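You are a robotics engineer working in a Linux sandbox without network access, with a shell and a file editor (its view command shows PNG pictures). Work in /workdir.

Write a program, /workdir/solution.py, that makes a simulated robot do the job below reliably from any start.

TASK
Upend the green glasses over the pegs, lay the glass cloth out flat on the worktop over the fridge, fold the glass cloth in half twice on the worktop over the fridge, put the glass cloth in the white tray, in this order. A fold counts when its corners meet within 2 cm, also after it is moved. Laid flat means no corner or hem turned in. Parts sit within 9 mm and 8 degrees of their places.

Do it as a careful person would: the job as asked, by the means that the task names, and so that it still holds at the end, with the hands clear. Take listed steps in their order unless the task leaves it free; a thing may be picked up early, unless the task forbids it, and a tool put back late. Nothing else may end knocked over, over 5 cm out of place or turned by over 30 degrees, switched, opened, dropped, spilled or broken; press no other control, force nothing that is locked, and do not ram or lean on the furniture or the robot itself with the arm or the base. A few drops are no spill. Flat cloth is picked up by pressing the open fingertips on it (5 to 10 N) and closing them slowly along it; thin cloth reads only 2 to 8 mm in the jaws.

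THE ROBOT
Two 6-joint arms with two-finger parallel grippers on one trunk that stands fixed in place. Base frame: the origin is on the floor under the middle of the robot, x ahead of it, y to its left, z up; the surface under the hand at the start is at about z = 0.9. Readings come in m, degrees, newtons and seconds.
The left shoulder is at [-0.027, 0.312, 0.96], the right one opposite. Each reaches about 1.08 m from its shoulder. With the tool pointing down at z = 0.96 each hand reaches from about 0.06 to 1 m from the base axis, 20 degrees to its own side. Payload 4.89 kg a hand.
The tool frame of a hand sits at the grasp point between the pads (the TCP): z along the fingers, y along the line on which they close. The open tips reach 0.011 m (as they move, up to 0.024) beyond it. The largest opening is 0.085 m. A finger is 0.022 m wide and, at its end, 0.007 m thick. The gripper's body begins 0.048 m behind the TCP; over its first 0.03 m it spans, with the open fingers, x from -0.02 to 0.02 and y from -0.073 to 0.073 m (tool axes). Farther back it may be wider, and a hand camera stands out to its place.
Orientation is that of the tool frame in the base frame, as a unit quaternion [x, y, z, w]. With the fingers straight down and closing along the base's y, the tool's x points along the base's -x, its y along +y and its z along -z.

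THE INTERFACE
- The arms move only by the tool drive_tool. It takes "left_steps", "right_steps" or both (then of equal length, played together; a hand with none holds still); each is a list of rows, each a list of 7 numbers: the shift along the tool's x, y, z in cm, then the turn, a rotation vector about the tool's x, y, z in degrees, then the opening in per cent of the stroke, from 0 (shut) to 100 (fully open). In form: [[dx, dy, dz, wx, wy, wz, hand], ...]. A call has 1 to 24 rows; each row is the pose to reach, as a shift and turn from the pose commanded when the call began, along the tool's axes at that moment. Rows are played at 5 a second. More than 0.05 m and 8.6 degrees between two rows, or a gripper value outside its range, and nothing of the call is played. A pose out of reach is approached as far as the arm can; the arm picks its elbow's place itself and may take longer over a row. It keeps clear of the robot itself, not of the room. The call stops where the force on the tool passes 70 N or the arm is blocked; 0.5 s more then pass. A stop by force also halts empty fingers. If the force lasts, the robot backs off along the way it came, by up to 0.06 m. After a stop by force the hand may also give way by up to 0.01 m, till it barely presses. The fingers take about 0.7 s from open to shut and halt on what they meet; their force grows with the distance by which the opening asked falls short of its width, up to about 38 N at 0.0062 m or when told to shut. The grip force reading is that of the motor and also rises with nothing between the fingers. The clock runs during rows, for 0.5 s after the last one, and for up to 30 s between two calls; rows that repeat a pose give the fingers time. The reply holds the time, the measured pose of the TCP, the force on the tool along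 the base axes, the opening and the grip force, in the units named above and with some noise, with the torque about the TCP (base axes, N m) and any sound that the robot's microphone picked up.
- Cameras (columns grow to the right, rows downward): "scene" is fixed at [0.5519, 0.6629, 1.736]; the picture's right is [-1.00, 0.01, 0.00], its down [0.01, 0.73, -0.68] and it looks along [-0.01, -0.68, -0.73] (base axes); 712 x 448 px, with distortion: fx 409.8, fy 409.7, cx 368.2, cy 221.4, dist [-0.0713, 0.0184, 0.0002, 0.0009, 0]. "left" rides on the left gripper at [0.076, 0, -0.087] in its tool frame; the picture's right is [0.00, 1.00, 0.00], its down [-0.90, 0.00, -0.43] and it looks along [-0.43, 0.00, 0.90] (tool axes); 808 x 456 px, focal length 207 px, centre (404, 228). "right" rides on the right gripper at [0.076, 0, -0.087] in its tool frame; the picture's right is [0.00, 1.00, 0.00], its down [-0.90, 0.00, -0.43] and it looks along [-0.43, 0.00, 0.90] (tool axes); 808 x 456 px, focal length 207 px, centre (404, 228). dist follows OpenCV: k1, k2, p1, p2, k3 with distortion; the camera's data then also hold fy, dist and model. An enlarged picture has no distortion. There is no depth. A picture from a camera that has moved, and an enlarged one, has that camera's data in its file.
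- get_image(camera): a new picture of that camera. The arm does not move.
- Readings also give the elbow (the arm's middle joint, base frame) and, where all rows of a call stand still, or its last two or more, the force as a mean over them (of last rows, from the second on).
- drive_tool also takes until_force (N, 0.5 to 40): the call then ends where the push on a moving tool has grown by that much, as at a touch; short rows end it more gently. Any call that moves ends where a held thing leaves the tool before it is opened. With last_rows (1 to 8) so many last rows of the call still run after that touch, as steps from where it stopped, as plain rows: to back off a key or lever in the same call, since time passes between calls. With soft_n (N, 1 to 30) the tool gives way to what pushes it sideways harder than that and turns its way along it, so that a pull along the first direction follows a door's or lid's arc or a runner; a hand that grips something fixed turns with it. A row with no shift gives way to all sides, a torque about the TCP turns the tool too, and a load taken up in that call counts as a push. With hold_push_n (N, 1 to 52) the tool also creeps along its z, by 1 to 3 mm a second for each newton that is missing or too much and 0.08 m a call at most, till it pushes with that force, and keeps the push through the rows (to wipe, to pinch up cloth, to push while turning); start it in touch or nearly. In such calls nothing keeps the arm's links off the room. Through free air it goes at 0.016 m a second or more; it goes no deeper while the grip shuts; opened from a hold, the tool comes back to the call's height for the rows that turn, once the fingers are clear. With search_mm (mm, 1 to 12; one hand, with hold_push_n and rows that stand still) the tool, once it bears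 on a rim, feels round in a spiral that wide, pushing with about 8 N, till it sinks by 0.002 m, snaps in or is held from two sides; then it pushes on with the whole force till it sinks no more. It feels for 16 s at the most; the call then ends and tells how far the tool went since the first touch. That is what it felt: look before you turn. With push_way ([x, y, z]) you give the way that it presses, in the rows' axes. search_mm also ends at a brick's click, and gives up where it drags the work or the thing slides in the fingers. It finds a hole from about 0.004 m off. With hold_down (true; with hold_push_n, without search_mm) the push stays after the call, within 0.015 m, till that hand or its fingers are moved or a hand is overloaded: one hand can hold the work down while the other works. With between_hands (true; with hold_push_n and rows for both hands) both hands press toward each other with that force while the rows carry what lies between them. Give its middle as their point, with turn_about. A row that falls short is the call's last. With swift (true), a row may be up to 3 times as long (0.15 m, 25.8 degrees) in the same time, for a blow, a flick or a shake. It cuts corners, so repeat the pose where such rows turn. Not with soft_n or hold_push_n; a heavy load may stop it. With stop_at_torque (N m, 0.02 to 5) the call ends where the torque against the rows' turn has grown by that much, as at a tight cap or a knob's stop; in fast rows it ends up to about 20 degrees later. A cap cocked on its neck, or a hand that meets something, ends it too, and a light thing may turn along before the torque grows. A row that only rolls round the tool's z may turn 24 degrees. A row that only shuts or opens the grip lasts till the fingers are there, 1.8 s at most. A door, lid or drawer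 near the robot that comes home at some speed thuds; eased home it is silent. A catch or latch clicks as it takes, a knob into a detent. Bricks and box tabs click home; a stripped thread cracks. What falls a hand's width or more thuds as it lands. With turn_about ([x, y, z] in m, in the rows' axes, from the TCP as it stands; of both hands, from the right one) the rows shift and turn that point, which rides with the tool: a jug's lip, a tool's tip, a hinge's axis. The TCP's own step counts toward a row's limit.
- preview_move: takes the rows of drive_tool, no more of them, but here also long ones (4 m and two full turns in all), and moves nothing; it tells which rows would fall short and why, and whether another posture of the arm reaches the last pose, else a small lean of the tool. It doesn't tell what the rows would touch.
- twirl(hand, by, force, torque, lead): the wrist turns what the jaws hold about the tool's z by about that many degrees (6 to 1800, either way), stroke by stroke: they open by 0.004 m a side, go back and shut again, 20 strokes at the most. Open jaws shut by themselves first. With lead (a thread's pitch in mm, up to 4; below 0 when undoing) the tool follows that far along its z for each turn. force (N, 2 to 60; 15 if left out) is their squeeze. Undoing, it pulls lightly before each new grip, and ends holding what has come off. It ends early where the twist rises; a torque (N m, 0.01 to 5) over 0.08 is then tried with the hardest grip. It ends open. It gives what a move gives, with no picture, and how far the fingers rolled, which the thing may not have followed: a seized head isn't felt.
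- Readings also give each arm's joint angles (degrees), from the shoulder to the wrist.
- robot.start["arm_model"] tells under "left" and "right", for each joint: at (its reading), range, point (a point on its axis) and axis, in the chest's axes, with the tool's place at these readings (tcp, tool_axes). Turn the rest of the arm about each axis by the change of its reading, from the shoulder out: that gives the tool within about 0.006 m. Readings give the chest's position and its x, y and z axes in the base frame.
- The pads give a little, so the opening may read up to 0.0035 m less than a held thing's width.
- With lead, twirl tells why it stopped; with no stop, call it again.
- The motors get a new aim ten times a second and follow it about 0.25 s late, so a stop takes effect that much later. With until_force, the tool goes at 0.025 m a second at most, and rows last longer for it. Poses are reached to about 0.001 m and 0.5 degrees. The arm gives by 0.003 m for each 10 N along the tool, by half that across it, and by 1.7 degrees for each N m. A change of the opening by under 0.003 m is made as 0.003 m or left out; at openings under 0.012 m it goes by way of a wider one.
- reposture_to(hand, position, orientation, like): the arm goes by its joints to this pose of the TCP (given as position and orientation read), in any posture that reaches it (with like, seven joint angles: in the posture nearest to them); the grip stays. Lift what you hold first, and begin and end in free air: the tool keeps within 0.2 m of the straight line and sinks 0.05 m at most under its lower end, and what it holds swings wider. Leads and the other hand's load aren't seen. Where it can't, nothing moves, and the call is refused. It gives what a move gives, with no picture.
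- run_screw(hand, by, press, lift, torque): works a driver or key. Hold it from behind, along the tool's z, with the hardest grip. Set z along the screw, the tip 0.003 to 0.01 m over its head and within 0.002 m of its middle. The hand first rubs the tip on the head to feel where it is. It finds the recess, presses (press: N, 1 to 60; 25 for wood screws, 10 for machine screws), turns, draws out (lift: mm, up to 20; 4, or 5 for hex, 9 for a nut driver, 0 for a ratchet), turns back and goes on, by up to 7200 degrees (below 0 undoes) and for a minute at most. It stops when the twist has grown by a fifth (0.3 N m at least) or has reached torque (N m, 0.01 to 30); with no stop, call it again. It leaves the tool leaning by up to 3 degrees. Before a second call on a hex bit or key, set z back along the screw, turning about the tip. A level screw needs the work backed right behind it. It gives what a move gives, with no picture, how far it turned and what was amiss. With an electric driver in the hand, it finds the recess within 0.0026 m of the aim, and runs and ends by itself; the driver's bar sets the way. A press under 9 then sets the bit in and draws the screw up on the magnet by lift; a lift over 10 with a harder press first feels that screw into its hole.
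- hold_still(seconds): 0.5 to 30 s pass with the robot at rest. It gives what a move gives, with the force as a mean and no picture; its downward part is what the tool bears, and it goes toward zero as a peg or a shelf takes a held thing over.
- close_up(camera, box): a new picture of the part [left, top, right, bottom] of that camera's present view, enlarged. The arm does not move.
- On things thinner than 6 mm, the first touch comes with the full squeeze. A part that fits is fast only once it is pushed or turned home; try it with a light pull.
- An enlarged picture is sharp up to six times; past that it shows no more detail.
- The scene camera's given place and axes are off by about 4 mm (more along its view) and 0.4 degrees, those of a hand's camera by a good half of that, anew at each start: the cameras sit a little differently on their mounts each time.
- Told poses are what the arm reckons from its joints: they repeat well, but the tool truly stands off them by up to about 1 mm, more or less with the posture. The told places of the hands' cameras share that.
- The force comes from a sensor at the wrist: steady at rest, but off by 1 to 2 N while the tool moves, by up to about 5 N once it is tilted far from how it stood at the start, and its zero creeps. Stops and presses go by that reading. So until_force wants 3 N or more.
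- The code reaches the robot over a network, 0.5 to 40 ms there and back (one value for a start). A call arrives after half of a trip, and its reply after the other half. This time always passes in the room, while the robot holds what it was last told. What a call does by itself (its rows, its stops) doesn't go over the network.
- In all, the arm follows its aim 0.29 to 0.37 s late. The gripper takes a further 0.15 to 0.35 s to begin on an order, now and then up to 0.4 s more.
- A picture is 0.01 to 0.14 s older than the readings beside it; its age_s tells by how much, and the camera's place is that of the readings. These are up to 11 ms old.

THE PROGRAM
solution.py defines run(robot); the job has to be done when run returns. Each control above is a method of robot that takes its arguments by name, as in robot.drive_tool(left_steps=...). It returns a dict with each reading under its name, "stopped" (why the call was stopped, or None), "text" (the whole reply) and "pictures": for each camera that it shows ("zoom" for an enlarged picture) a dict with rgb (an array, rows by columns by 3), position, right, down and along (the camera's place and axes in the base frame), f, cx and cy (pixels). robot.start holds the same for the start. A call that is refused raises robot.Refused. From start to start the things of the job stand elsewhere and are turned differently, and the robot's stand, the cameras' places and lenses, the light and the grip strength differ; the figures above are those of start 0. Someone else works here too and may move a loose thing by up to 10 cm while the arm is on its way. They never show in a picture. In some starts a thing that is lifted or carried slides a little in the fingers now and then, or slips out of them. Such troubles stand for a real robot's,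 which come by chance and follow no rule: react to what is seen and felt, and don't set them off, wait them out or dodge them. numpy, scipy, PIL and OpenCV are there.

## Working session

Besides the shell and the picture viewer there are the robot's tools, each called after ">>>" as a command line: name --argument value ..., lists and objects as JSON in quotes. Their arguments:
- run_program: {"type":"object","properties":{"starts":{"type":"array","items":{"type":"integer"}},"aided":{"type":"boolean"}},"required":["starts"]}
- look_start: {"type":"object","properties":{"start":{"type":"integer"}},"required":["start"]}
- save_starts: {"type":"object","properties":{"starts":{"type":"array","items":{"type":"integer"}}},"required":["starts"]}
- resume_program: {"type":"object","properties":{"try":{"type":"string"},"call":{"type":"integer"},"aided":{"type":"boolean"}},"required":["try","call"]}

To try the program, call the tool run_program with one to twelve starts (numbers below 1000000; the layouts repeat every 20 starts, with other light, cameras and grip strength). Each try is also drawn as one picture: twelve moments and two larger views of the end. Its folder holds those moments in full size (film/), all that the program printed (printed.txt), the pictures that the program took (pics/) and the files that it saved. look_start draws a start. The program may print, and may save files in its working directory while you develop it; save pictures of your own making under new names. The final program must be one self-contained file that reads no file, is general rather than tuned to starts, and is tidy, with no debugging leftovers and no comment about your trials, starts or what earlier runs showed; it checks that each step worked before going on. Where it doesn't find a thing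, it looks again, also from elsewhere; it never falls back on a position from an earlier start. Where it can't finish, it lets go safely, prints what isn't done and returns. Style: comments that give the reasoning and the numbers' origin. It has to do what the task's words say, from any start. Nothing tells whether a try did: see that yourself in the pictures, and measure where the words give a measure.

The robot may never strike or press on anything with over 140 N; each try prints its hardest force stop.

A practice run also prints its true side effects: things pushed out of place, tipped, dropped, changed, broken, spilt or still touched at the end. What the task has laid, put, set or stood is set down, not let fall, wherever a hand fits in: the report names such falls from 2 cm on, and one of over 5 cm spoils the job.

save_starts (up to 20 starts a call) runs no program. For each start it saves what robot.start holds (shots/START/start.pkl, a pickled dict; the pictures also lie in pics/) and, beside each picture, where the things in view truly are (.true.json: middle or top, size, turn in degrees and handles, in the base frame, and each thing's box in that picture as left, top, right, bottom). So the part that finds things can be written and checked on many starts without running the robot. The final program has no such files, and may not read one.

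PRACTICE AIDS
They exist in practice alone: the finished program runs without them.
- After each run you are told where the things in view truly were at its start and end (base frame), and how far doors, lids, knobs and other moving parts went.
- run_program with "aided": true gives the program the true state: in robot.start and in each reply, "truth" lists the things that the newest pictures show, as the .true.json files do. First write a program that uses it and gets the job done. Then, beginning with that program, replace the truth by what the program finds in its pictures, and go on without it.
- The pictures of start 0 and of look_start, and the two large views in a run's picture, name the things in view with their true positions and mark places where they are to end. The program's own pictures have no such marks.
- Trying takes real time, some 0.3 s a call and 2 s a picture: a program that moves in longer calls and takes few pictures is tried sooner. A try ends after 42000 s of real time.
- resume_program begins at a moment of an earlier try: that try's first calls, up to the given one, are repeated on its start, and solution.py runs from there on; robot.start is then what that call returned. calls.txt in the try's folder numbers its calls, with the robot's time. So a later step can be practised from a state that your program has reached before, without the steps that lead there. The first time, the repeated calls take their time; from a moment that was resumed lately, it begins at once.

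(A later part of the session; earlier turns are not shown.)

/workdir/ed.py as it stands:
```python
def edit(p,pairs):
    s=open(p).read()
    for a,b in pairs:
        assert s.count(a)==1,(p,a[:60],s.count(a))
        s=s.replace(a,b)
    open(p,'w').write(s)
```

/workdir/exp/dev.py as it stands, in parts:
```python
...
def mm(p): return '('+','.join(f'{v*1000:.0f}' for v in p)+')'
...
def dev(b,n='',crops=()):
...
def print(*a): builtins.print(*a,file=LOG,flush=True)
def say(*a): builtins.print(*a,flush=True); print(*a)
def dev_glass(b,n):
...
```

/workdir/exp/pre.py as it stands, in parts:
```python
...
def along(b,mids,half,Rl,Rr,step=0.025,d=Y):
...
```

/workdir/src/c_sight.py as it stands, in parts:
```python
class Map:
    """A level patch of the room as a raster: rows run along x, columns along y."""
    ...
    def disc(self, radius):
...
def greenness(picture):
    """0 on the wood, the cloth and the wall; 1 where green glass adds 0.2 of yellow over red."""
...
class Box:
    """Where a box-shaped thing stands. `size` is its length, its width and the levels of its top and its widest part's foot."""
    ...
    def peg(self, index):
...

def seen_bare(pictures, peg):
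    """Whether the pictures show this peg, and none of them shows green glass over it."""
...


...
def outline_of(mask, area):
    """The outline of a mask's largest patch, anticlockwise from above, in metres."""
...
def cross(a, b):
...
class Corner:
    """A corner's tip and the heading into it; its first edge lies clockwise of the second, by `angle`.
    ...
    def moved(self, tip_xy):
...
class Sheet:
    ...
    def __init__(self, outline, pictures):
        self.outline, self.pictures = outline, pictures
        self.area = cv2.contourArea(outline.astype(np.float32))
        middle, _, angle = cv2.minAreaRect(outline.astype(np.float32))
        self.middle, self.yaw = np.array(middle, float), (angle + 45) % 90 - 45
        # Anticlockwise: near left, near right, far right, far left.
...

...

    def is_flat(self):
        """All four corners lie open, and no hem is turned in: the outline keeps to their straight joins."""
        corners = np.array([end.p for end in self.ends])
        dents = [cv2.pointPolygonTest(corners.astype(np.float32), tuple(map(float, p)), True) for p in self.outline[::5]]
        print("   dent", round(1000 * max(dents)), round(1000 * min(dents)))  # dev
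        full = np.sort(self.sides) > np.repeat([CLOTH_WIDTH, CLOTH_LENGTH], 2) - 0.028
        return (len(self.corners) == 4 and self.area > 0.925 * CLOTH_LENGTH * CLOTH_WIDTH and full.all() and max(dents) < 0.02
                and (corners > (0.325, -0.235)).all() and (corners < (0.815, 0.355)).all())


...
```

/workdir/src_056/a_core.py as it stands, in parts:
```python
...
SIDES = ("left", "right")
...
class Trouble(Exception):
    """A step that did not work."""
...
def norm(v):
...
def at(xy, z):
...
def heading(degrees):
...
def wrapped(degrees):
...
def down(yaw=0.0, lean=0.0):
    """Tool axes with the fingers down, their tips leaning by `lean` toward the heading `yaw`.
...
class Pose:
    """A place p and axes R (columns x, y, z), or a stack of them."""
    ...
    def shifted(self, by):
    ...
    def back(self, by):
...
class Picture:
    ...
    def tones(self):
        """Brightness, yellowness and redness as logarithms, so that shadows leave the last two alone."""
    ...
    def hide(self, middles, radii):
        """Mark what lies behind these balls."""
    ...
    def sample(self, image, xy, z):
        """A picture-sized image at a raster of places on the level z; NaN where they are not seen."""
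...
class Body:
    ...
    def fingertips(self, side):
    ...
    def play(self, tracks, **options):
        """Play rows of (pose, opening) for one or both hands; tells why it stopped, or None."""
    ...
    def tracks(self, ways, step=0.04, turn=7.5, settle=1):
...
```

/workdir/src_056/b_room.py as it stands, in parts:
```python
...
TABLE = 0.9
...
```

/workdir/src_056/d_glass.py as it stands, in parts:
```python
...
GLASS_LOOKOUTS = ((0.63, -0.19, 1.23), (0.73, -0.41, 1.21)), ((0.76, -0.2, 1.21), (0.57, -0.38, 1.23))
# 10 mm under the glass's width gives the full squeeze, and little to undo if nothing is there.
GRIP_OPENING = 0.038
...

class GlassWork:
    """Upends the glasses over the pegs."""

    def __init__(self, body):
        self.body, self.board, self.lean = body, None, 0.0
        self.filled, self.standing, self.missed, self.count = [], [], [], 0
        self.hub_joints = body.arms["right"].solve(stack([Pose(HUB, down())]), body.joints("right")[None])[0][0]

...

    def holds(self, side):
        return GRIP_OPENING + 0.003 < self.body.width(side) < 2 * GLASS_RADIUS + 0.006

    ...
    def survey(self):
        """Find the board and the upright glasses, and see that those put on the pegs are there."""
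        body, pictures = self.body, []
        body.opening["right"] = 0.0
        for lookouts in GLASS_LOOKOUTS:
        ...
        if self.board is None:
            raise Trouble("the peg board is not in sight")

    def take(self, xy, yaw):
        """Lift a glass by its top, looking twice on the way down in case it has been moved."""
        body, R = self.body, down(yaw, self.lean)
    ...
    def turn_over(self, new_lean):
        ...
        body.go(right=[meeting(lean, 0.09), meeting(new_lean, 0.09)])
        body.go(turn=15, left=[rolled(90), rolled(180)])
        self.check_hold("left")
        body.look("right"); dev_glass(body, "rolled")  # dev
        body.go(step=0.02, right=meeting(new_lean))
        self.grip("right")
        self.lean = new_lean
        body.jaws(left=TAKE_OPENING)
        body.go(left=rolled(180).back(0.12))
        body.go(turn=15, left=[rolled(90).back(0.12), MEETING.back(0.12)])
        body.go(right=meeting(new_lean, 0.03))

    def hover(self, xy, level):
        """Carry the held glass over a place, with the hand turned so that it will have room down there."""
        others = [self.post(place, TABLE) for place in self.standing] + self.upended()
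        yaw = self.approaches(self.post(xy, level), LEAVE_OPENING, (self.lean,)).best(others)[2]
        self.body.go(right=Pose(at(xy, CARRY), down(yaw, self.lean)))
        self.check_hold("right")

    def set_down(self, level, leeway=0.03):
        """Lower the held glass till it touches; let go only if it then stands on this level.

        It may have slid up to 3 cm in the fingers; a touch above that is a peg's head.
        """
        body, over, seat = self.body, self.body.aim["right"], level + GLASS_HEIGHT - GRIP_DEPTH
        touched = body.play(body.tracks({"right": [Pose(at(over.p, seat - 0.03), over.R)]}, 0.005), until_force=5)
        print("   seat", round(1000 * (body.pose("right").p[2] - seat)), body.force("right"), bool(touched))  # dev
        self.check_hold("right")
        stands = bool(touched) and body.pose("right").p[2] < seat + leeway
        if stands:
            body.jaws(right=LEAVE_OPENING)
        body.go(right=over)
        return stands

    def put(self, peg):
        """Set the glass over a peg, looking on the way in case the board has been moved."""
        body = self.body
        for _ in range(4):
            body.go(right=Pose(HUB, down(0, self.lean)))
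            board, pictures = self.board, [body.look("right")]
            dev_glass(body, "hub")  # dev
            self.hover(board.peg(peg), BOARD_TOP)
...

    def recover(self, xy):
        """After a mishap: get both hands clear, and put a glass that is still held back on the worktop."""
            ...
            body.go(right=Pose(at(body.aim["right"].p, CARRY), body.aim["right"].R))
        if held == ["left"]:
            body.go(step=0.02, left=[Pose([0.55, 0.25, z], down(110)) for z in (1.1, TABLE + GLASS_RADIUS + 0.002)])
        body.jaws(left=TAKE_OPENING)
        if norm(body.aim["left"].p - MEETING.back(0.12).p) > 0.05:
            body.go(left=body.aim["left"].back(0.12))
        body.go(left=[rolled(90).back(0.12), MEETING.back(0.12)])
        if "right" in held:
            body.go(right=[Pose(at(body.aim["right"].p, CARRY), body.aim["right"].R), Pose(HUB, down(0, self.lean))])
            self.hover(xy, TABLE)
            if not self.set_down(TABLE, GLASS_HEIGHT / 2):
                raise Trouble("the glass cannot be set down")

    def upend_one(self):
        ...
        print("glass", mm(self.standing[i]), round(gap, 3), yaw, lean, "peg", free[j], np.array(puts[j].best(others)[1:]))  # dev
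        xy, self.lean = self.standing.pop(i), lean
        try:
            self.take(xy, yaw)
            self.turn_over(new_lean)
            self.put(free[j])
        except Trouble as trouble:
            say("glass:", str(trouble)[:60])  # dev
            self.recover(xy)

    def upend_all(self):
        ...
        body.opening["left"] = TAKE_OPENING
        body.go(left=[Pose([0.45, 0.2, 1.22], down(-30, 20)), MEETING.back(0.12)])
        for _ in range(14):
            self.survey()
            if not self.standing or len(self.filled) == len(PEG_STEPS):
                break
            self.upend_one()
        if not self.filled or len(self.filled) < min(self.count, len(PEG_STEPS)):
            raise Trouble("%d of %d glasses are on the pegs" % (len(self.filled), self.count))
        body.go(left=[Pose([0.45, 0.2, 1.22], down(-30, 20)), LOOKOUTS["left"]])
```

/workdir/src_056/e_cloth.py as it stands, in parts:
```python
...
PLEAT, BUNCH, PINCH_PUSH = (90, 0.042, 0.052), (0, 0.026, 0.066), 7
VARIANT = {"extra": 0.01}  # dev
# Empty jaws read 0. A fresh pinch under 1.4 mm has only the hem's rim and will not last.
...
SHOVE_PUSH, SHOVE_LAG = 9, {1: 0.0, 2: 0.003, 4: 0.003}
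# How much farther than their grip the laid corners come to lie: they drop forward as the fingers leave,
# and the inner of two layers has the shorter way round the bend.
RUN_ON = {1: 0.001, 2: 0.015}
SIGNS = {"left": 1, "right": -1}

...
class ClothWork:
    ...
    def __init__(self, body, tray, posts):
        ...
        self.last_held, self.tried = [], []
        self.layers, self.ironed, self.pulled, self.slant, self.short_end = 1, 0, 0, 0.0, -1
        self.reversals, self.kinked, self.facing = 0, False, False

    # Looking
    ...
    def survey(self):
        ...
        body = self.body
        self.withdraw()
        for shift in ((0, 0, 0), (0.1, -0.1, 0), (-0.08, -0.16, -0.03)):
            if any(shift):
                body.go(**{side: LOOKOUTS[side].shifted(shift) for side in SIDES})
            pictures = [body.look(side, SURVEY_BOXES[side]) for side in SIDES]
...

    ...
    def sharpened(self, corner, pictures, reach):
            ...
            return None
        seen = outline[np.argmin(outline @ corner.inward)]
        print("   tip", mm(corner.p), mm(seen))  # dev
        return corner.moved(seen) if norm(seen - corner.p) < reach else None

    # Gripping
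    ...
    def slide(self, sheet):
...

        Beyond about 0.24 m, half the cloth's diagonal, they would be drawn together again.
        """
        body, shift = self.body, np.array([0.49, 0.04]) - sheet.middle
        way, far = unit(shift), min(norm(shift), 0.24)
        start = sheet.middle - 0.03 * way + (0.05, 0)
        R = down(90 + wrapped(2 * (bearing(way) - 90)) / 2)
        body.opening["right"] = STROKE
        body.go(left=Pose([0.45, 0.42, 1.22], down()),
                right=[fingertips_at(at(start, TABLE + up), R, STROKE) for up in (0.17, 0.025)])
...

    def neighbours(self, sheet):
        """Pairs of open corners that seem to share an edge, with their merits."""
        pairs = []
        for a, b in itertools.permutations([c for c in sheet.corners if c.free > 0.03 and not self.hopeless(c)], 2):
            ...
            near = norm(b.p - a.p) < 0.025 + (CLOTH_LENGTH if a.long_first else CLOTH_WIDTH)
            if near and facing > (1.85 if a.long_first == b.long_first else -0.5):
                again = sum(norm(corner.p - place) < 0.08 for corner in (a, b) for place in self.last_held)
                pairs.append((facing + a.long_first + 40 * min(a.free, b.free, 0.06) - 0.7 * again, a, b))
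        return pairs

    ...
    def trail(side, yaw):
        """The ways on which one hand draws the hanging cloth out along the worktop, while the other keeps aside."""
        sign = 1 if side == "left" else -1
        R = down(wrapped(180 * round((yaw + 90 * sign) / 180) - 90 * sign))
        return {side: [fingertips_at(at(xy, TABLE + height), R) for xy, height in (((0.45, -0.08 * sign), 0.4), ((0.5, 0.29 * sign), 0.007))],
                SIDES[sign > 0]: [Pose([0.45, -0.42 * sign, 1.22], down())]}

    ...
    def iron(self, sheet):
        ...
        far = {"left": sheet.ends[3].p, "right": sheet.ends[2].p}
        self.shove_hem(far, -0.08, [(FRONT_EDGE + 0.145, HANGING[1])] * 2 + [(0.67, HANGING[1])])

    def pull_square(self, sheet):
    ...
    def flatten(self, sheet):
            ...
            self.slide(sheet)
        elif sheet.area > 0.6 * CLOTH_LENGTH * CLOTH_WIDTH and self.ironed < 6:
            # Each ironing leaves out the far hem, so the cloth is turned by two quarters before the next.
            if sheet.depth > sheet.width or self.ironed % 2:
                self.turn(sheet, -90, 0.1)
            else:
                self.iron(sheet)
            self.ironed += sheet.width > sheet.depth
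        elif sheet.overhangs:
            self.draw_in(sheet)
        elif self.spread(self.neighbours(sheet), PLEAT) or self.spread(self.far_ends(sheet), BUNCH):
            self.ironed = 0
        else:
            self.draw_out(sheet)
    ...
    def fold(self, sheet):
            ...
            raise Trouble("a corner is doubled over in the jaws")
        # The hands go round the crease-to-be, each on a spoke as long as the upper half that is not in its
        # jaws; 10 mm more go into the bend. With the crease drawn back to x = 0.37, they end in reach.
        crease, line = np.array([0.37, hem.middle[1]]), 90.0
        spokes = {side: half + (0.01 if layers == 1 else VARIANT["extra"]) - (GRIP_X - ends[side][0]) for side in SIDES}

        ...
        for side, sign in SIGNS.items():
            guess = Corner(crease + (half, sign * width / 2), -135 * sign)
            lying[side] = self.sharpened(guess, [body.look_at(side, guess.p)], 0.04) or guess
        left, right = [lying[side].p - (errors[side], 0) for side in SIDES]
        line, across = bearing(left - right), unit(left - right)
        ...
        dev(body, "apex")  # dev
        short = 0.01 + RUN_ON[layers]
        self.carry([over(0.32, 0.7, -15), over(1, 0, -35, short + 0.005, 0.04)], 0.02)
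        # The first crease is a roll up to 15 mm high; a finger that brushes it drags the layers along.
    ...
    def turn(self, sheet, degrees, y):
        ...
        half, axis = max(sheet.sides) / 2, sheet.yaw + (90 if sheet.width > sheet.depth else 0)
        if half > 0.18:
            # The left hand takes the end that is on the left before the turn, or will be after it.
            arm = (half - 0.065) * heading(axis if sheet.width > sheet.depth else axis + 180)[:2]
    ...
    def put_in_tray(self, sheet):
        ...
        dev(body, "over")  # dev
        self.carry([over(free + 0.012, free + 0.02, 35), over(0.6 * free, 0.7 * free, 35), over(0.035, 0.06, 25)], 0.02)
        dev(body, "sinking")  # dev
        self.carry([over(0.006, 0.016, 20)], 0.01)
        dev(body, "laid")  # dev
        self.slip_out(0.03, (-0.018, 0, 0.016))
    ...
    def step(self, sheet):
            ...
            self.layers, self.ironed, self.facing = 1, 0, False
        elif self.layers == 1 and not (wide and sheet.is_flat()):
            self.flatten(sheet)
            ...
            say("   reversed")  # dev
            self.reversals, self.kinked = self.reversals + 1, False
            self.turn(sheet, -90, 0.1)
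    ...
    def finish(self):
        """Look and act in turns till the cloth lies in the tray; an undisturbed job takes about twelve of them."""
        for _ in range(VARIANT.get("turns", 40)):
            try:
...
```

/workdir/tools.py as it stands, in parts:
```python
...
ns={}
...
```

```bash
cd /workdir && cat > /tmp/p.py <<'E'
from ed import edit
edit('src/c_sight.py',[
('''    def is_flat(self):
        """All four corners lie open, and no hem is turned in: the outline keeps to their straight joins."""
''','''    def is_flat(self, least=0.925):
        """All four corners lie open, and no hem is turned in: the outline keeps to their straight joins.

        A flat cloth's outline holds 0.93 to 0.97 of its full area; `least` is the share that is asked for.
        """
'''),
('self.area > 0.925 * CLOTH_LENGTH * CLOTH_WIDTH and','self.share > least and'),
('''        self.area = cv2.contourArea(outline.astype(np.float32))
''','''        self.area = cv2.contourArea(outline.astype(np.float32))
        self.share = self.area / (CLOTH_LENGTH * CLOTH_WIDTH)
'''),
])
edit('src/e_cloth.py',[
('VARIANT = {"extra": 0.01}  # dev','VARIANT = {}  # dev'),
('''# How much farther than their grip the laid corners come to lie: they drop forward as the fingers leave,
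# and the inner of two layers has the shorter way round the bend.
RUN_ON = {1: 0.001, 2: 0.015}
''','''# The hands' way round a fold sets where its crease forms. With this much added to its height the upper
# corners land on the lower ones; the hands stop short of there by the slack that runs out when they let go.
BEND, RUN_ON = {1: 0.005, 2: 0.017}, {1: 0.011, 2: 0.025}
'''),
('''half + (0.01 if layers == 1 else VARIANT["extra"]) - (GRIP_X''','''half + BEND[layers] - (GRIP_X'''),
('''        # The hands go round the crease-to-be, each on a spoke as long as the upper half that is not in its
        # jaws; 10 mm more go into the bend. With the crease drawn back to x = 0.37, they end in reach.
''','''        # The hands go round the crease-to-be, each on a spoke as long as the upper half that is not in its
        # jaws. With the crease drawn back to x = 0.37, they end in reach.
'''),
('        short = 0.01 + RUN_ON[layers]\n','        short = RUN_ON[layers]\n'),
('''            guess = Corner(crease + (half, sign * width / 2), -135 * sign)
            lying[side] = self.sharpened(guess, [body.look_at(side, guess.p)], 0.04) or guess
''','''            guess = Corner(crease + (0.93 * half, sign * width / 2), -135 * sign)
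            lying[side] = self.sharpened(guess, [body.look_at(side, guess.p)], 0.06) or self.sharpened(guess, [body.look(side)], 0.1)
        if None in lying.values():
            raise Trouble("the far corners are not in sight")
'''),
('''        seen = outline[np.argmin(outline @ corner.inward)]
        print("   tip", mm(corner.p), mm(seen))  # dev
        return corner.moved(seen) if norm(seen - corner.p) < reach else None
''','''        seen = outline[np.argmin(outline @ corner.inward + (np.linalg.norm(outline - corner.p, axis=1) > reach))]
        print("   tip", mm(corner.p), mm(seen))  # dev
        return corner.moved(seen) if norm(seen - corner.p) < reach - 0.003 else None
'''),
('''        self.withdraw()
        for shift in''','''        self.withdraw()
        if any(map(self.holds, SIDES)):
            raise Trouble("the cloth has caught on a finger")
        for shift in'''),
('''        Beyond about 0.24 m, half the cloth's diagonal, they would be drawn together again.
''','''        The fingers press a little behind its middle, so as to take the whole of it along. Beyond about
        0.24 m, half the cloth's diagonal, the corners would be drawn together again.
'''),
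('sheet.middle - 0.03 * way','sheet.middle - 0.036 * way'),
('''        """Pairs of open corners that seem to share an edge, with their merits."""
''','''        """Pairs of open corners with their merits; those that seem to share an edge come first."""
'''),
('''            if near and facing > (1.85 if a.long_first == b.long_first else -0.5):
                again = sum(norm(corner.p - place) < 0.08 for corner in (a, b) for place in self.last_held)
                pairs.append((facing + a.long_first + 40 * min(a.free, b.free, 0.06) - 0.7 * again, a, b))
''','''            apart = not (near and facing > (1.85 if a.long_first == b.long_first else -0.5))
            again = sum(norm(corner.p - place) < 0.08 for corner in (a, b) for place in self.last_held)
            pairs.append((facing + a.long_first + 40 * min(a.free, b.free, 0.06) - 0.7 * again - 10 * apart, a, b))
'''),
('def neighbours(self, sheet):','def open_pairs(self, sheet):'),
('''        self.shove_hem(far, -0.08, [(FRONT_EDGE + 0.145, HANGING[1])] * 2 + [(0.67, HANGING[1])])
''','''        x, y = (0.67, HANGING[1]) if norm(far["left"] - far["right"]) > 0.35 else (0.78, 0.1)
        self.shove_hem(far, -0.08, [(FRONT_EDGE + 0.145, y)] * 2 + [(x, y)])
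        self.draped, self.ironed, self.passes = False, self.ironed + 1, self.passes + 1
'''),
('''        elif sheet.area > 0.6 * CLOTH_LENGTH * CLOTH_WIDTH and self.ironed < 6:
            # Each ironing leaves out the far hem, so the cloth is turned by two quarters before the next.
            if sheet.depth > sheet.width or self.ironed % 2:
                self.turn(sheet, -90, 0.1)
            else:
                self.iron(sheet)
            self.ironed += sheet.width > sheet.depth
        elif sheet.overhangs:
            self.draw_in(sheet)
        elif self.spread(self.neighbours(sheet), PLEAT) or self.spread(self.far_ends(sheet), BUNCH):
            self.ironed = 0
''','''        elif self.draped and sheet.share > 0.5:
            self.iron(sheet)
        elif sheet.overhangs:
            self.draw_in(sheet)
        elif sheet.share > 0.86 and self.ironed < 3:
            # Each ironing leaves out the far hem, so the cloth is turned by two quarters before the next.
            if sheet.width > sheet.depth and not self.ironed_so:
                self.iron(sheet)
            else:
                self.turn(sheet, -90, 0.1)
        elif self.spread(self.open_pairs(sheet), PLEAT) or self.spread(self.far_ends(sheet), BUNCH):
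            # A large flap under the cloth is only freed by hanging it afresh.
            self.draped, self.ironed = True, 0
'''),
('self.draped, self.ironed, self.passes = False, self.ironed + 1, self.passes + 1','self.draped, self.ironed_so, self.ironed, self.passes = False, True, self.ironed + 1, self.passes + 1'),
('''        self.layers, self.ironed, self.pulled, self.slant, self.short_end = 1, 0, 0, 0.0, -1
        self.reversals, self.kinked, self.facing = 0, False, False
''','''        self.layers, self.short_end, self.facing = 1, -1, False
        # Ironings since the last draping, and in all; whether one was made since the last turn.
        self.draped, self.ironed, self.passes, self.ironed_so = False, 0, 0, False
        self.pulled, self.slant, self.reversals, self.kinked = 0, 0.0, 0, False
'''),
('''        if half > 0.18:
''','''        self.ironed_so = False
        if half > 0.14:
'''),
('not (wide and sheet.is_flat()):','not (wide and sheet.is_flat(0.93 - 0.005 * min(self.passes, 4))):'),
('VARIANT.get("turns", 40)','VARIANT.get("turns", 60)'),
('''        self.carry([over(free + 0.012, free + 0.02, 35), over(0.6 * free, 0.7 * free, 35), over(0.035, 0.06, 25)], 0.02)
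        dev(body, "sinking")  # dev
        self.carry([over(0.006, 0.016, 20)], 0.01)
''','''        self.carry([over(free + 0.012, free + 0.02, 35), over(0.68 * free, 0.7 * free, 35), over(0.06, 0.06, 25)], 0.02)
        dev(body, "sinking")  # dev
        # Drawn along low down for the last 2 cm, it ends where the hands do, wherever it touched down.
        self.carry([over(0.024, 0.022, 20), over(0.001, 0.016, 20)], 0.01)
'''),
])
E
python3 /tmp/p.py; grep -n "ironed" src/e_cloth.py; python3 t_w7.py 55 2>&1 | tail -14
```

```text
74:        self.draped, self.ironed, self.passes, self.ironed_so = False, 0, 0, False
350:        self.draped, self.ironed_so, self.ironed, self.passes = False, True, self.ironed + 1, self.passes + 1
374:        elif sheet.share > 0.86 and self.ironed < 3:
376:            if sheet.width > sheet.depth and not self.ironed_so:
382:            self.draped, self.ironed = True, 0
515:            self.ironed, self.kinked = 0, True
563:        self.ironed_so = False
618:            self.layers, self.ironed, self.facing = 1, 0, False
84 [-10,2 n4 d7 -13 z2] [-7,1 n4 d7 -13 z2] [-8,0 n4 d6 -12 z2]
85 [2,1 n4 d7 -11 z1] [-2,0 n4 d7 -11 z1] [-1,-2 n4 d6 -11 z1]
86 [-6,0 n4 d7 -10 z1] [-8,-1 n4 d6 -12 z1] [-8,0 n4 d6 -12 z1]
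87 [-2,2 n4 d8 -11 z1] [-2,0 n4 d7 -12 z1] [-6,-1 n4 d7 -13 z1]
88
89 [-11,1 n4 d11 -11 z1] [0,17 n2 d- z1] [10,2 n4 d11 -13 z1] [15,8 n4 d13 -19 z1] [8,-5 n4 d- z1] [-12,0 n4 d9 -16 z1] [-10,2 n4 d6 -13 z1] [-9,4 n4 d6 -13 z1] [-9,3 n4 d6 -12 z1]
90 [-5,-3 n4 d10 -11 z1] [-3,0 n4 d8 -11 z1] [-3,1 n4 d7 -11 z1]
91 [-5,-1 n4 d8 -11 z4] [-5,2 n4 d7 -13 z4] [-9,-1 n4 d7 -12 z3]
96 [-3,0 n4 d7 -10 z9] [-3,-2 n4 d6 -10 z10] [-6,-1 n4 d5 -12 z10]
97 [-3,-4 n4 d8 -12 z2] [-3,-2 n4 d6 -13 z2] [-3,-4 n4 d6 -13 z2]
98 [-4,2 n4 d9 -10 z3] [7,1 n4 d8 -11 z3] [5,0 n3 d8 -13 z3] [12,2 n4 d- z3] [10,-2 n4 d14 -12 z3]
99 [-2,-4 n4 d8 -9 z1] [0,-4 n4 d7 -10 z1] [-6,-5 n4 d6 -13 z1]
```

```bash
cd /workdir && cat > /tmp/p.py <<'E'
from ed import edit
edit('src/c_sight.py',[
('''    def is_flat(self, least=0.925):''','''    def is_flat(self, ironings):'''),
('''        A flat cloth's outline holds 0.93 to 0.97 of its full area; `least` is the share that is asked for.
''','''        The cameras make a flat cloth 0.92 to 0.97 of its area and up to 25 mm short; the more often it has
        been ironed without change, the likelier the fault is theirs, or a kink's that stands up.
'''),
('''        full = np.sort(self.sides) > np.repeat([CLOTH_WIDTH, CLOTH_LENGTH], 2) - 0.028
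        return (len(self.corners) == 4 and self.share > least and full.all() and max(dents) < 0.02
''','''        doubt = min(ironings, 7)
        full = np.sort(self.sides) > np.repeat([CLOTH_WIDTH, CLOTH_LENGTH], 2) - 0.027 - 0.001 * doubt
        return (len(self.corners) >= 4 - doubt // 6 and self.share > 0.928 - 0.003 * doubt and full.all() and max(dents) < 0.02
''')])
edit('src/e_cloth.py',[
('sheet.is_flat(0.93 - 0.005 * min(self.passes, 4))','sheet.is_flat(self.ironings)'),
('''        # Ironings since the last draping, and in all; whether one was made since the last turn.
        self.draped, self.ironed, self.passes, self.ironed_so = False, 0, 0, False
''','''        # What was done to it last; the ironings in all, and since it was last draped.
        self.just, self.ironings, self.ironed = None, 0, 0
'''),
('self.draped, self.ironed_so, self.ironed, self.passes = False, True, self.ironed + 1, self.passes + 1','self.just, self.ironings, self.ironed = "ironed", self.ironings + 1, self.ironed + 1'),
('elif self.draped and sheet.share > 0.5:','elif self.just == "draped" and sheet.share > 0.5:'),
('and not self.ironed_so:','and self.just != "ironed":'),
('self.draped, self.ironed = True, 0','self.just, self.ironed = "draped", 0'),
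('        self.ironed_so = False\n','        self.just = "turned"\n'),
('self.reversals, self.kinked = self.reversals + 1, False','self.reversals, self.kinked, self.ironed = self.reversals + 1, False, 0'),
])
E
python3 /tmp/p.py; for d in runs/055_start88 runs/042_start52; do tail -22 $d/log.txt | cut -c1-150 | grep -v "^ *File\|^    " | tail -14; tail -3 $d/calls.txt; done; python3 - <<'E'
import cv2,glob,numpy as np,json
ims=[]
for d in ('runs/055_start88','runs/042_start52'):
    F=sorted(glob.glob(d+'/pics/*zoom.png'),key=lambda f:int(f.split('/')[-1].split('_')[0])); print(F[-6:])
E
```

```text
glass (663,-531) 0.034 -70.0 35.0 peg 0 [ 0.064  0.    15.   ]
245 hover w 75 75 (133,5,187) tilt 0
246 hover w 75 75 (65,1,102) tilt 0
270 rolled w 45 74 (-1,-0,0) tilt 143
284 hub w 74 45 (15,-1,54) tilt 178
286 over peg w 74 45 (15,-1,55) tilt 178
   seat 9 [ 0.4 -0.2  0.5] True
300 survey w 74 0
302 survey w 74 0
   seen (875,-254) -71.2 [4, 3, 2, 0]
305 survey w 74 0
307 survey w 74 0
   seen (875,-254) -71.2 [4, 3, 2, 0]
Stopped, as 4 of 5 glasses are on the pegs. Not done: upending the glasses; laying the cloth flat and folding it; the second fold; putting the cloth i
169 304.8 s close_up
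170 307.1 s drive_tool
171 307.1 s close_up
['runs/055_start88/pics/165_zoom.png', 'runs/055_start88/pics/167_zoom.png', 'runs/055_start88/pics/201_zoom.png', 'runs/055_start88/pics/203_zoom.png', 'runs/055_start88/pics/205_zoom.png', 'runs/055_start88/pics/207_zoom.png']
[]tail: cannot open 'runs/042_start52/log.txt' for reading: No such file or directory
tail: cannot open 'runs/042_start52/calls.txt' for reading: No such file or directory
```

```bash
cd /workdir && ls -d runs/*start52; grep -n "glass\|survey\|seen\|hover\|rolled\|hub" runs/055_start88/log.txt | head -50 | cut -c1-120 | tail -32; python3 - <<'E'
import cv2,glob,numpy as np,json
F=sorted(glob.glob('runs/055_start88/pics/*zoom.png'),key=lambda f:int(f.split('/')[-1].split('_')[0]))
print([f.split('/')[-1][:3] for f in F])
ims=[cv2.resize(cv2.imread(f),(606,342)) for f in F[-4:]]
cv2.imwrite('v/a.png',np.vstack([np.hstack(ims[:2]),np.hstack(ims[2:4])]))
L=[json.loads(l) for l in open('runs/055_start88/truth.jsonl')]
for l in L:
    for t in l['things']:
        if 'juice' in t['name'] and 60<t['tilt']<120 and l['n']=='survey': print(round(l['t']),t['centre'],t['tilt'],{k:v for k,v in t.items() if k in('turn','up','axis')})
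E
```

```text
runs/050_start52
21:99 survey w 75 0
22:102 survey w 75 0
23:   seen (875,-254) -71.2 (663,-531) (697,-438) (729,-259) [4]
24:104 survey w 75 0
25:106 survey w 75 0
26:   seen (875,-254) -71.2 (663,-531) (697,-438) (729,-259) [4]
27:glass (729,-259) 0.087 0.0 0.0 peg 3 [  0.033 -60.     35.   ]
28:110 hover w 75 74
29:111 hover w 75 74
30:134 rolled w 45 74
31:148 hub w 75 45
34:166 survey w 75 0
35:168 survey w 75 0
36:   seen (875,-254) -71.2 (663,-531) (697,-438) [4, 3]
37:171 survey w 75 0
38:173 survey w 75 0
39:   seen (875,-254) -71.2 (663,-531) (697,-438) [4, 3]
40:glass (697,-438) 0.031 -50.0 15.0 peg 2 [  0.027 -60.     35.   ]
41:176 hover w 75 74 (57,4,222) tilt 0
42:178 hover w 75 74 (25,1,118) tilt 0
43:202 rolled w 45 74 (4,0,4) tilt 140
44:216 hub w 75 46 (29,1,43) tilt 179
47:234 survey w 75 0
48:236 survey w 75 0
49:   seen (875,-254) -71.2 (663,-531) [4, 3, 2]
50:238 survey w 75 0
51:241 survey w 75 0
52:   seen (875,-254) -71.2 (663,-531) [4, 3, 2]
53:glass (663,-531) 0.034 -70.0 35.0 peg 0 [ 0.064  0.    15.   ]
54:245 hover w 75 75 (133,5,187) tilt 0
55:246 hover w 75 75 (65,1,102) tilt 0
56:270 rolled w 45 74 (-1,-0,0) tilt 143
['004', '006', '027', '029', '032', '034', '074', '076', '079', '081', '119', '121', '123', '125', '160', '162', '165', '167', '201', '203', '205', '207']
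34 [0.73, -0.083, 0.924] 90 {}
36 [0.73, -0.083, 0.924] 90 {}
39 [0.73, -0.083, 0.924] 90 {}
41 [0.73, -0.083, 0.924] 90 {}
166 [0.73, -0.083, 0.924] 90 {}
168 [0.73, -0.083, 0.924] 90 {}
171 [0.73, -0.083, 0.924] 90 {}
173 [0.73, -0.083, 0.924] 90 {}
234 [0.73, -0.083, 0.924] 90 {}
236 [0.73, -0.083, 0.924] 90 {}
238 [0.73, -0.083, 0.924] 90 {}
241 [0.73, -0.083, 0.924] 90 {}
300 [0.73, -0.083, 0.924] 90 {}
302 [0.73, -0.083, 0.924] 90 {}
305 [0.73, -0.083, 0.924] 90 {}
307 [0.73, -0.083, 0.924] 90 {}
```

View /workdir/v/a.png

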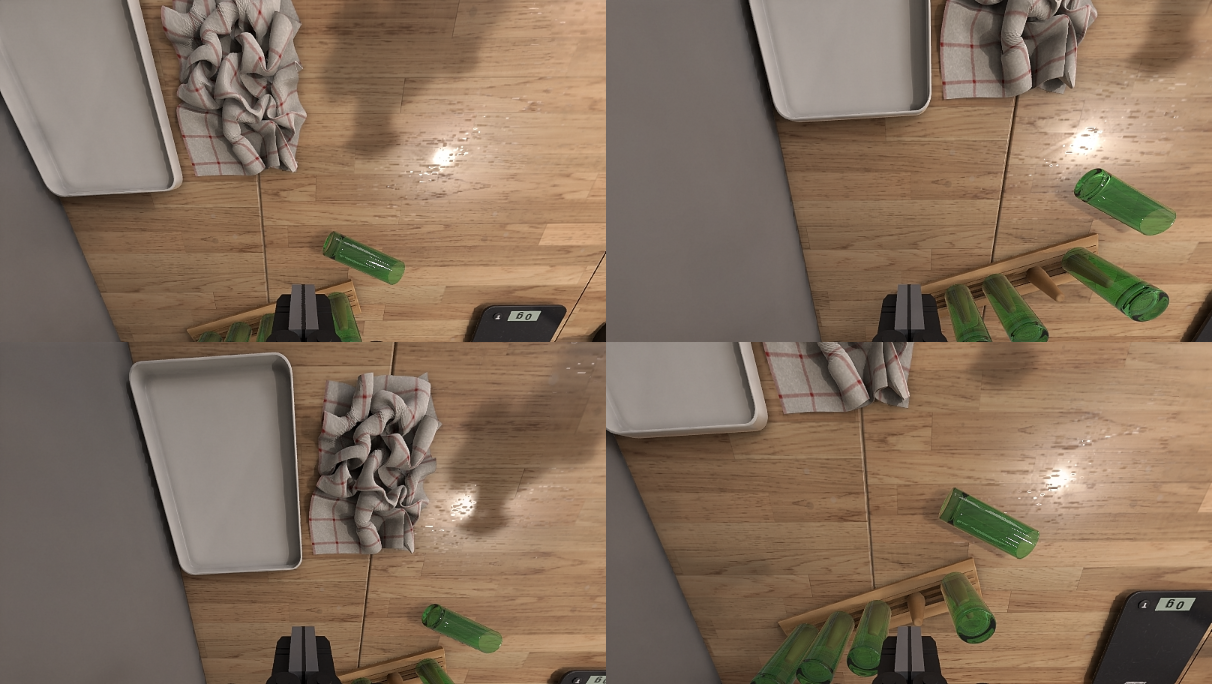

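```bash
cd /workdir && cat > /tmp/p.py <<'E'
from ed import edit
edit('src/c_sight.py',[
('''def seen_bare(''','''def find_lying(pictures, posts):
    """The middle of a glass that lies on its side, and the heading of its foot; None if there is none.

    It is what all pictures show green at the level of its axis, apart from the upright glasses in `posts`.
    """
    area, level = Map((FRONT_EDGE, BACK_WALL), (SIDE_WALL, 0.4), 0.002), TABLE + GLASS_RADIUS
    upright = [at(post, z) for post in posts for z in np.arange(TABLE, post[2], 0.01)]
    for picture in pictures:
        picture.hide(upright, [GLASS_RADIUS + 0.004] * len(upright))
    green = np.fmin.reduce([picture.sample(greenness(picture), area.xy, level) for picture in pictures]) > 0.8
    green = cv2.morphologyEx(green.astype(np.uint8), cv2.MORPH_CLOSE, area.disc(0.008))
    outline = outline_of(cv2.morphologyEx(green, cv2.MORPH_OPEN, area.disc(0.012)), area)
    if outline is None:
        return None
    middle, size, angle = cv2.minAreaRect(outline.astype(np.float32))
    print("   lying", mm(middle), mm(size))  # dev
    if not (0.11 < max(size) < 0.18 and min(size) < 0.075):
        return None
    # The thick foot makes that end the darker one.
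    angle += 90 * (size[1] > size[0])
    end = np.arange(0.048, 0.068, 0.002)[:, None, None] * heading(angle)[:2] + np.arange(-0.016, 0.017, 0.002)[:, None] * heading(angle + 90)[:2]
    lighter = sum(np.nan_to_num(picture.sample(picture.tones[0], middle + end, level) - picture.sample(picture.tones[0], middle - end, level)).mean()
                  for picture in pictures)
    print("   lighter", round(lighter / len(pictures), 2))  # dev
    return np.array(middle), wrapped(angle + 180 * (lighter > 0))


def seen_bare(''')])
edit('src/d_glass.py',[
('''# 10 mm under the glass's width''','''# Open worktop that both hands reach, for laying down a fallen glass; and where a hand waits while the other works.
CLEARING = np.array([0.52, 0.1])
WAITING = {"left": Pose([0.45, 0.42, 1.22], down()), "right": Pose([0.45, -0.42, 1.22], down())}
LEFT_WAY_IN = Pose([0.45, 0.2, 1.22], down(-30, 20))
# 10 mm under the glass's width'''),
('''class GlassWork:''','''def astride(xy, yaw):
    """The way down onto the middle of a lying glass; the fingertips end 4 mm over the worktop."""
    return [Pose(at(xy, z), down(yaw)) for z in (CARRY, TABLE + 0.11, TABLE + GLASS_RADIUS + 0.002)]


class GlassWork:'''),
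('self.filled, self.standing, self.missed, self.count = [], [], [], 0','self.filled, self.standing, self.lying, self.missed, self.count = [], [], None, [], 0'),
('''    def holds(self, side):
''','''    def upright(self):
        return [self.post(xy, TABLE) for xy in self.standing] + self.upended()

    def holds(self, side):
'''),
('''        """Find the board and the upright glasses, and see that those put on the pegs are there."""
        body, pictures = self.body, []
''','''        """Find the board and the glasses, and see that those put on the pegs are there."""
        body, pictures, self.lying = self.body, [], None
'''),
('''            raise Trouble("the peg board is not in sight")
''','''            raise Trouble("the peg board is not in sight")
        self.lying = find_lying(pictures, self.upright())
        self.count = max(self.count, len(self.upright()) + (self.lying is not None))
'''),
('''        body.go(turn=15, left=[rolled(90), rolled(180)])
        self.check_hold("left")
        body.look("right"); dev_glass(body, "rolled")  # dev
        body.go(step=0.02, right=meeting(new_lean))
        self.grip("right")
        self.lean = new_lean
        body.jaws(left=TAKE_OPENING)
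        body.go(left=rolled(180).back(0.12))
        body.go(turn=15, left=[rolled(90).back(0.12), MEETING.back(0.12)])
        body.go(right=meeting(new_lean, 0.03))
''','''        body.go(turn=15, left=[rolled(90), rolled(180)])
        self.take_over(180, new_lean)

    def take_over(self, roll, lean):
        """The right hand takes the glass by its foot from the left one."""
        body = self.body
        self.check_hold("left")
        body.look("right"); dev_glass(body, "rolled")  # dev
        body.go(step=0.02, right=meeting(lean))
        self.grip("right")
        self.lean = lean
        body.jaws(left=TAKE_OPENING)
        body.go(left=rolled(roll).back(0.12))
        body.go(turn=15, left=[rolled(roll / 2).back(0.12), MEETING.back(0.12)])
        body.go(right=meeting(lean, 0.03))

    def lay_down(self, side, yaw):
        """Lay a glass that is held by its middle in the clearing."""
        body, way = self.body, astride(CLEARING, yaw)
        body.go(**{side: way[:2]})
        body.play(body.tracks({side: [way[2].shifted(-0.004 * Z)]}, 0.005), until_force=5)
        body.jaws(**{side: TAKE_OPENING})
        body.go(**{side: way[0]})

    def pick_up(self):
        """Take a fallen glass by its middle; False if neither hand has room there.

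        The left hand then holds it as it does in turning one over. What only the right hand reaches is laid out for it.
        """
        body, (xy, foot) = self.body, self.lying
        posts = self.upright() + [(*self.board.peg(j), PEG_TOP) for j in range(len(PEG_STEPS))]
        for (side, usual), flip in itertools.product((("left", 20), ("right", -20)), (0, 180)):
            yaw, other = wrapped(foot + flip), SIDES[side == "left"]
            ways = {side: [body.aim[side], Pose(at(xy, CARRY), down(usual)), *astride(xy, yaw)], other: [WAITING[other]]}
            if abs(yaw - usual) < 130 and body.room(ways, LEAVE_OPENING, posts) > 0.003:
                break
        else:
            return False
        say("   picks up with", side, mm(xy), round(foot))  # dev
        body.opening.update(left=TAKE_OPENING, right=TAKE_OPENING)
        body.go(**{other: WAITING[other]})
        body.opening[side] = LEAVE_OPENING + 0.004
        body.go(**{side: ways[side][1:4]})
        seen = find_lying([body.look(side)], self.upright())
        dev_glass(body, "astride")  # dev
        if seen is None or norm(seen[0] - xy) > 0.02:
            raise Trouble("the fallen glass has rolled away")
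        # From close by, the glass's place across its axis is known best; the jaws square it up.
        way = astride(xy + cross(heading(yaw), seen[0] - xy) * heading(yaw + 90)[:2], yaw)
        body.go(**{side: way[1]})
        body.play(body.tracks({side: way[2:]}, 0.01), until_force=6)
        if body.fingertips(side)[2] > TABLE + 0.02:
            raise Trouble("the fingers met something beside the fallen glass")
        self.grip(side)
        body.go(**{side: [way[0], Pose(at(xy, CARRY), down(usual))]})
        self.check_hold(side)
        if side == "right":
            self.lay_down(side, usual)
            body.go(right=Pose(HUB, down()))
            body.go(left=[LEFT_WAY_IN, MEETING.back(0.12)])
            return True
        free = [j for j in range(len(PEG_STEPS)) if j not in self.filled]
        (*_, lean), peg = max((self.approaches(self.post(self.board.peg(j), BOARD_TOP), LEAVE_OPENING).best(self.upright()), j) for j in free)
        body.go(left=[rolled(90).back(0.06), rolled(flip).back(0.06), rolled(flip)])
        body.go(right=[Pose(HUB + (0, -0.1, 0.05), down(0, lean)), meeting(lean, 0.09)])
        self.take_over(flip, lean)
        self.put(peg)
        return True
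'''),
('''        others = [self.post(place, TABLE) for place in self.standing] + self.upended()
        yaw = self.approaches(self.post(xy, level), LEAVE_OPENING, (self.lean,)).best(others)[2]
''','''        yaw = self.approaches(self.post(xy, level), LEAVE_OPENING, (self.lean,)).best(self.upright())[2]
'''),
('''        if held == ["left"]:
            body.go(step=0.02, left=[Pose([0.55, 0.25, z], down(110)) for z in (1.1, TABLE + GLASS_RADIUS + 0.002)])
        body.jaws(left=TAKE_OPENING)
        if norm(body.aim["left"].p - MEETING.back(0.12).p) > 0.05:
            body.go(left=body.aim["left"].back(0.12))
        body.go(left=[rolled(90).back(0.12), MEETING.back(0.12)])
        if "right" in held:
''','''            body.go(right=WAITING["right"])
        if held == ["left"]:
            body.go(left=Pose(at(body.aim["left"].p, CARRY), body.aim["left"].R))
            self.lay_down("left", 20)
        body.jaws(left=TAKE_OPENING)
        if norm(body.aim["left"].p - MEETING.p) < 0.1:
            body.go(left=body.aim["left"].back(0.12))
        body.go(left=[Pose(at(body.aim["left"].p, max(CARRY, body.aim["left"].p[2])), body.aim["left"].R),
                      rolled(90).back(0.12), MEETING.back(0.12)])
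        if "right" in held:
'''),
('''        xy, self.lean = self.standing.pop(i), lean
        try:
            self.take(xy, yaw)
            self.turn_over(new_lean)
            self.put(free[j])
        except Trouble as trouble:
            say("glass:", str(trouble)[:60])  # dev
            self.recover(xy)
''','''        self.vacant, self.lean = self.standing.pop(i), lean
        self.take(self.vacant, yaw)
        self.turn_over(new_lean)
        self.put(free[j])
'''),
('''        body.go(left=[Pose([0.45, 0.2, 1.22], down(-30, 20)), MEETING.back(0.12)])
        for _ in range(14):
            self.survey()
            if not self.standing or len(self.filled) == len(PEG_STEPS):
                break
            self.upend_one()
''','''        body.go(left=[LEFT_WAY_IN, MEETING.back(0.12)])
        for _ in range(20):
            self.survey()
            if len(self.filled) == len(PEG_STEPS):
                break
            try:
                if self.lying is not None and self.pick_up():
                    continue
                if not self.standing:
                    break
                self.upend_one()
            except Trouble as trouble:
                say("glass:", str(trouble)[:60])  # dev
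                self.recover()
'''),
('''body.go(left=[Pose([0.45, 0.2, 1.22], down(-30, 20)), LOOKOUTS["left"]])''','''body.go(left=[LEFT_WAY_IN, LOOKOUTS["left"]])'''),
('def recover(self, xy):','def recover(self):'),
('            self.hover(xy, TABLE)\n','            self.hover(self.vacant, TABLE)\n'),
('self.body, self.board, self.lean = body, None, 0.0','self.body, self.board, self.lean, self.vacant = body, None, 0.0, HUB[:2]'),
])
edit('src/e_cloth.py',[('left=Pose([0.45, 0.42, 1.22], down()),','left=WAITING["left"],'),
('''        sign = 1 if side == "left" else -1
''','''        sign, other = SIGNS[side], SIDES[side == "left"]
'''),('SIDES[sign > 0]: [Pose([0.45, -0.42 * sign, 1.22], down())]}','other: [WAITING[other]]}')])
E
python3 /tmp/p.py; cat > t_y7.py <<'E'
from tools import *
ns['mm']=lambda p:str(np.round(np.array(p)*1000)); ns['print']=print
B=Box(BOARD,.875,-.254,-71.2); P=lambda js:[(*B.peg(j),1.056) for j in js]
d='runs/055_start88/pics/'
print(find_lying([load(d+f'{n:03d}_zoom') for n in (201,203,205,207)],P([4,3,2,0])))
print(find_lying([load(d+f'{n:03d}_zoom') for n in (160,162,165,167)],P([4,3,2])+[(.663,-.531,1.04)]))
print(find_lying([load(d+f'{n:03d}_zoom') for n in (27,29,32,34)],[(.663,-.531,1.04),(.697,-.438,1.04),(.729,-.259,1.04),(.724,-.355,1.04)]))
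for n in (201,203,205,207): print(find_lying([load(d+f'{n:03d}_zoom')],P([4,3,2,0])))
print('none:',find_lying([load(d+f'{n:03d}_zoom') for n in (4,6)],[(.663,-.531,1.04),(.697,-.438,1.04),(.729,-.259,1.04),(.724,-.355,1.04)]))
E
python3 t_y7.py; cat t_dry3.py | head -50; ls t_dry*; sed -n 1,20p runs/055_start88/log.txt | cut -c1-110; sed -n 14,30p runs/055_start88/calls.txt | tr '\n' ';'
```

```text
   lying [728. -78.] [158.  47.]
   lighter 0.39
(array([ 0.72761315, -0.07790884]), np.float64(-114.56716918945312))
   lying [728. -78.] [158.  47.]
   lighter 0.39
(array([ 0.72766137, -0.07793237]), np.float64(-114.5377197265625))
   lying [728. -78.] [158.  47.]
   lighter 0.39
(array([ 0.72758943, -0.07789953]), np.float64(-114.5377197265625))
   lying [729. -78.] [164.  50.]
   lighter 0.4
(array([ 0.72897553, -0.07805236]), np.float64(-115.08358001708984))
   lying [728. -75.] [183.  48.]
None
   lying [729. -76.] [187.  49.]
None
   lying [728. -78.] [158.  48.]
   lighter 0.43
(array([ 0.72797072, -0.07806341]), np.float64(-114.77513122558594))
   lying [ 753. -169.] [58. 40.]
none: None
from t_dry2 import *
def fake(mid,yaw,w,d):
    c=[np.array(mid)+ (spin(Z,yaw)@np.array([sx*d/2,sy*w/2,0]))[:2] for sx,sy in((-1,1),(-1,-1),(1,-1),(1,1))]
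    o=np.concatenate([np.linspace(c[i],c[(i+1)%4],300,endpoint=False) for i in range(4)])
    return Sheet(o,[])
class Rb2(Rb):
    least=1
    def drive_tool(s,**k):
        out=Rb.drive_tool(s,**k)
        J={side:np.radians(out.get(side+'_joint angles',s.B.last[side+'_joint angles']))[s.B.arms[side].used][None] for side in SIDES}
        (l,lr),(r,rr)=[s.B.arms[side].balls(J[side],.085) for side in SIDES]
        g=(np.linalg.norm(l[0][:,None]-r[0][None],axis=-1)-lr[:,None]-rr[None]).min(); s.least=min(s.least,g)
        return out
def fresh():
    R=Rb2(); B=R.B=Body(R); W=ClothWork(B,None,[]); W.withdraw(); B.look=lambda *a:None; W.sharpened=lambda c,p,r:c; W.stretch=lambda *a:None; R.least=1
    return R,B,W
if __name__=='__main__':
  for name,f in [('iron',lambda W:W.iron(fake((.46,.07),8,.44,.29))),('turn1',lambda W:W.turn(fake((.51,.06),0,.44,.32),-90,.1)),('turn2',lambda W:W.turn(fake((.53,.1),3,.32,.44),-90,.1)),('turn3',lambda W:W.turn(fake((.53,.1),-30,.32,.44),-90,.1)),('turn4',lambda W:W.turn(fake((.53,.1),30,.32,.44),-90,.1))]:
    R,B,W=fresh(); print(name); f(W); W.withdraw(); print('  least',round(R.least,3))
  for s in (32,35):
    n,a,b=surveys(42,s)[1]; S=sheet(a,b,s%20); R,B,W=fresh()
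    print(s,W.spread(W.neighbours(S),PLEAT)); W.withdraw(); print(R.least)
t_dry.py
t_dry2.py
t_dry3.py
t_dry4.py
t_dry5.py
6 survey w 74 0
8 survey w 74 0
   seen (875,-254) -71.2 (663,-531) (696,-438) (729,-259) (720,-354) (686,-167) []
glass (686,-167) 0.036 -20.0 0.0 peg 4 [ 0.038  0.    25.   ]
11 hover w 74 74 (-6,-1,229) tilt 0
12 hover w 74 74 (-4,0,120) tilt 0
glass: the right hand holds no glass
34 survey w 74 0
36 survey w 74 0
   seen (875,-254) -71.2 (663,-531) (697,-438) (729,-259) (720,-354) []
39 survey w 74 0
41 survey w 74 0
   seen (875,-254) -71.2 (663,-531) (697,-438) (729,-259) (720,-354) []
glass (720,-354) 0.035 50.0 0.0 peg 4 [ 0.038  0.    25.   ]
45 hover w 74 74 (-0,-4,229) tilt 0
46 hover w 74 74 (-4,-1,119) tilt 0
69 rolled w 47 74 (1,-0,1) tilt 142
82 hub w 75 47 (20,0,47) tilt 179
85 over peg w 75 47 (20,1,47) tilt 179
   seat -2 [ 1.4 -0.6  0.7] True
14 22.2 s hold_still;15 24.0 s drive_tool;16 25.1 s drive_tool;17 26.4 s drive_tool;18 31.8 s drive_tool;19 32.7 s drive_tool;20 34.1 s drive_tool;21 34.1 s close_up;22 36.4 s drive_tool;23 36.4 s close_up;24 38.9 s drive_tool;25 38.9 s close_up;26 41.2 s drive_tool;27 41.2 s close_up;28 44.8 s drive_tool;29 44.8 s get_image;30 46.3 s drive_tool;
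```

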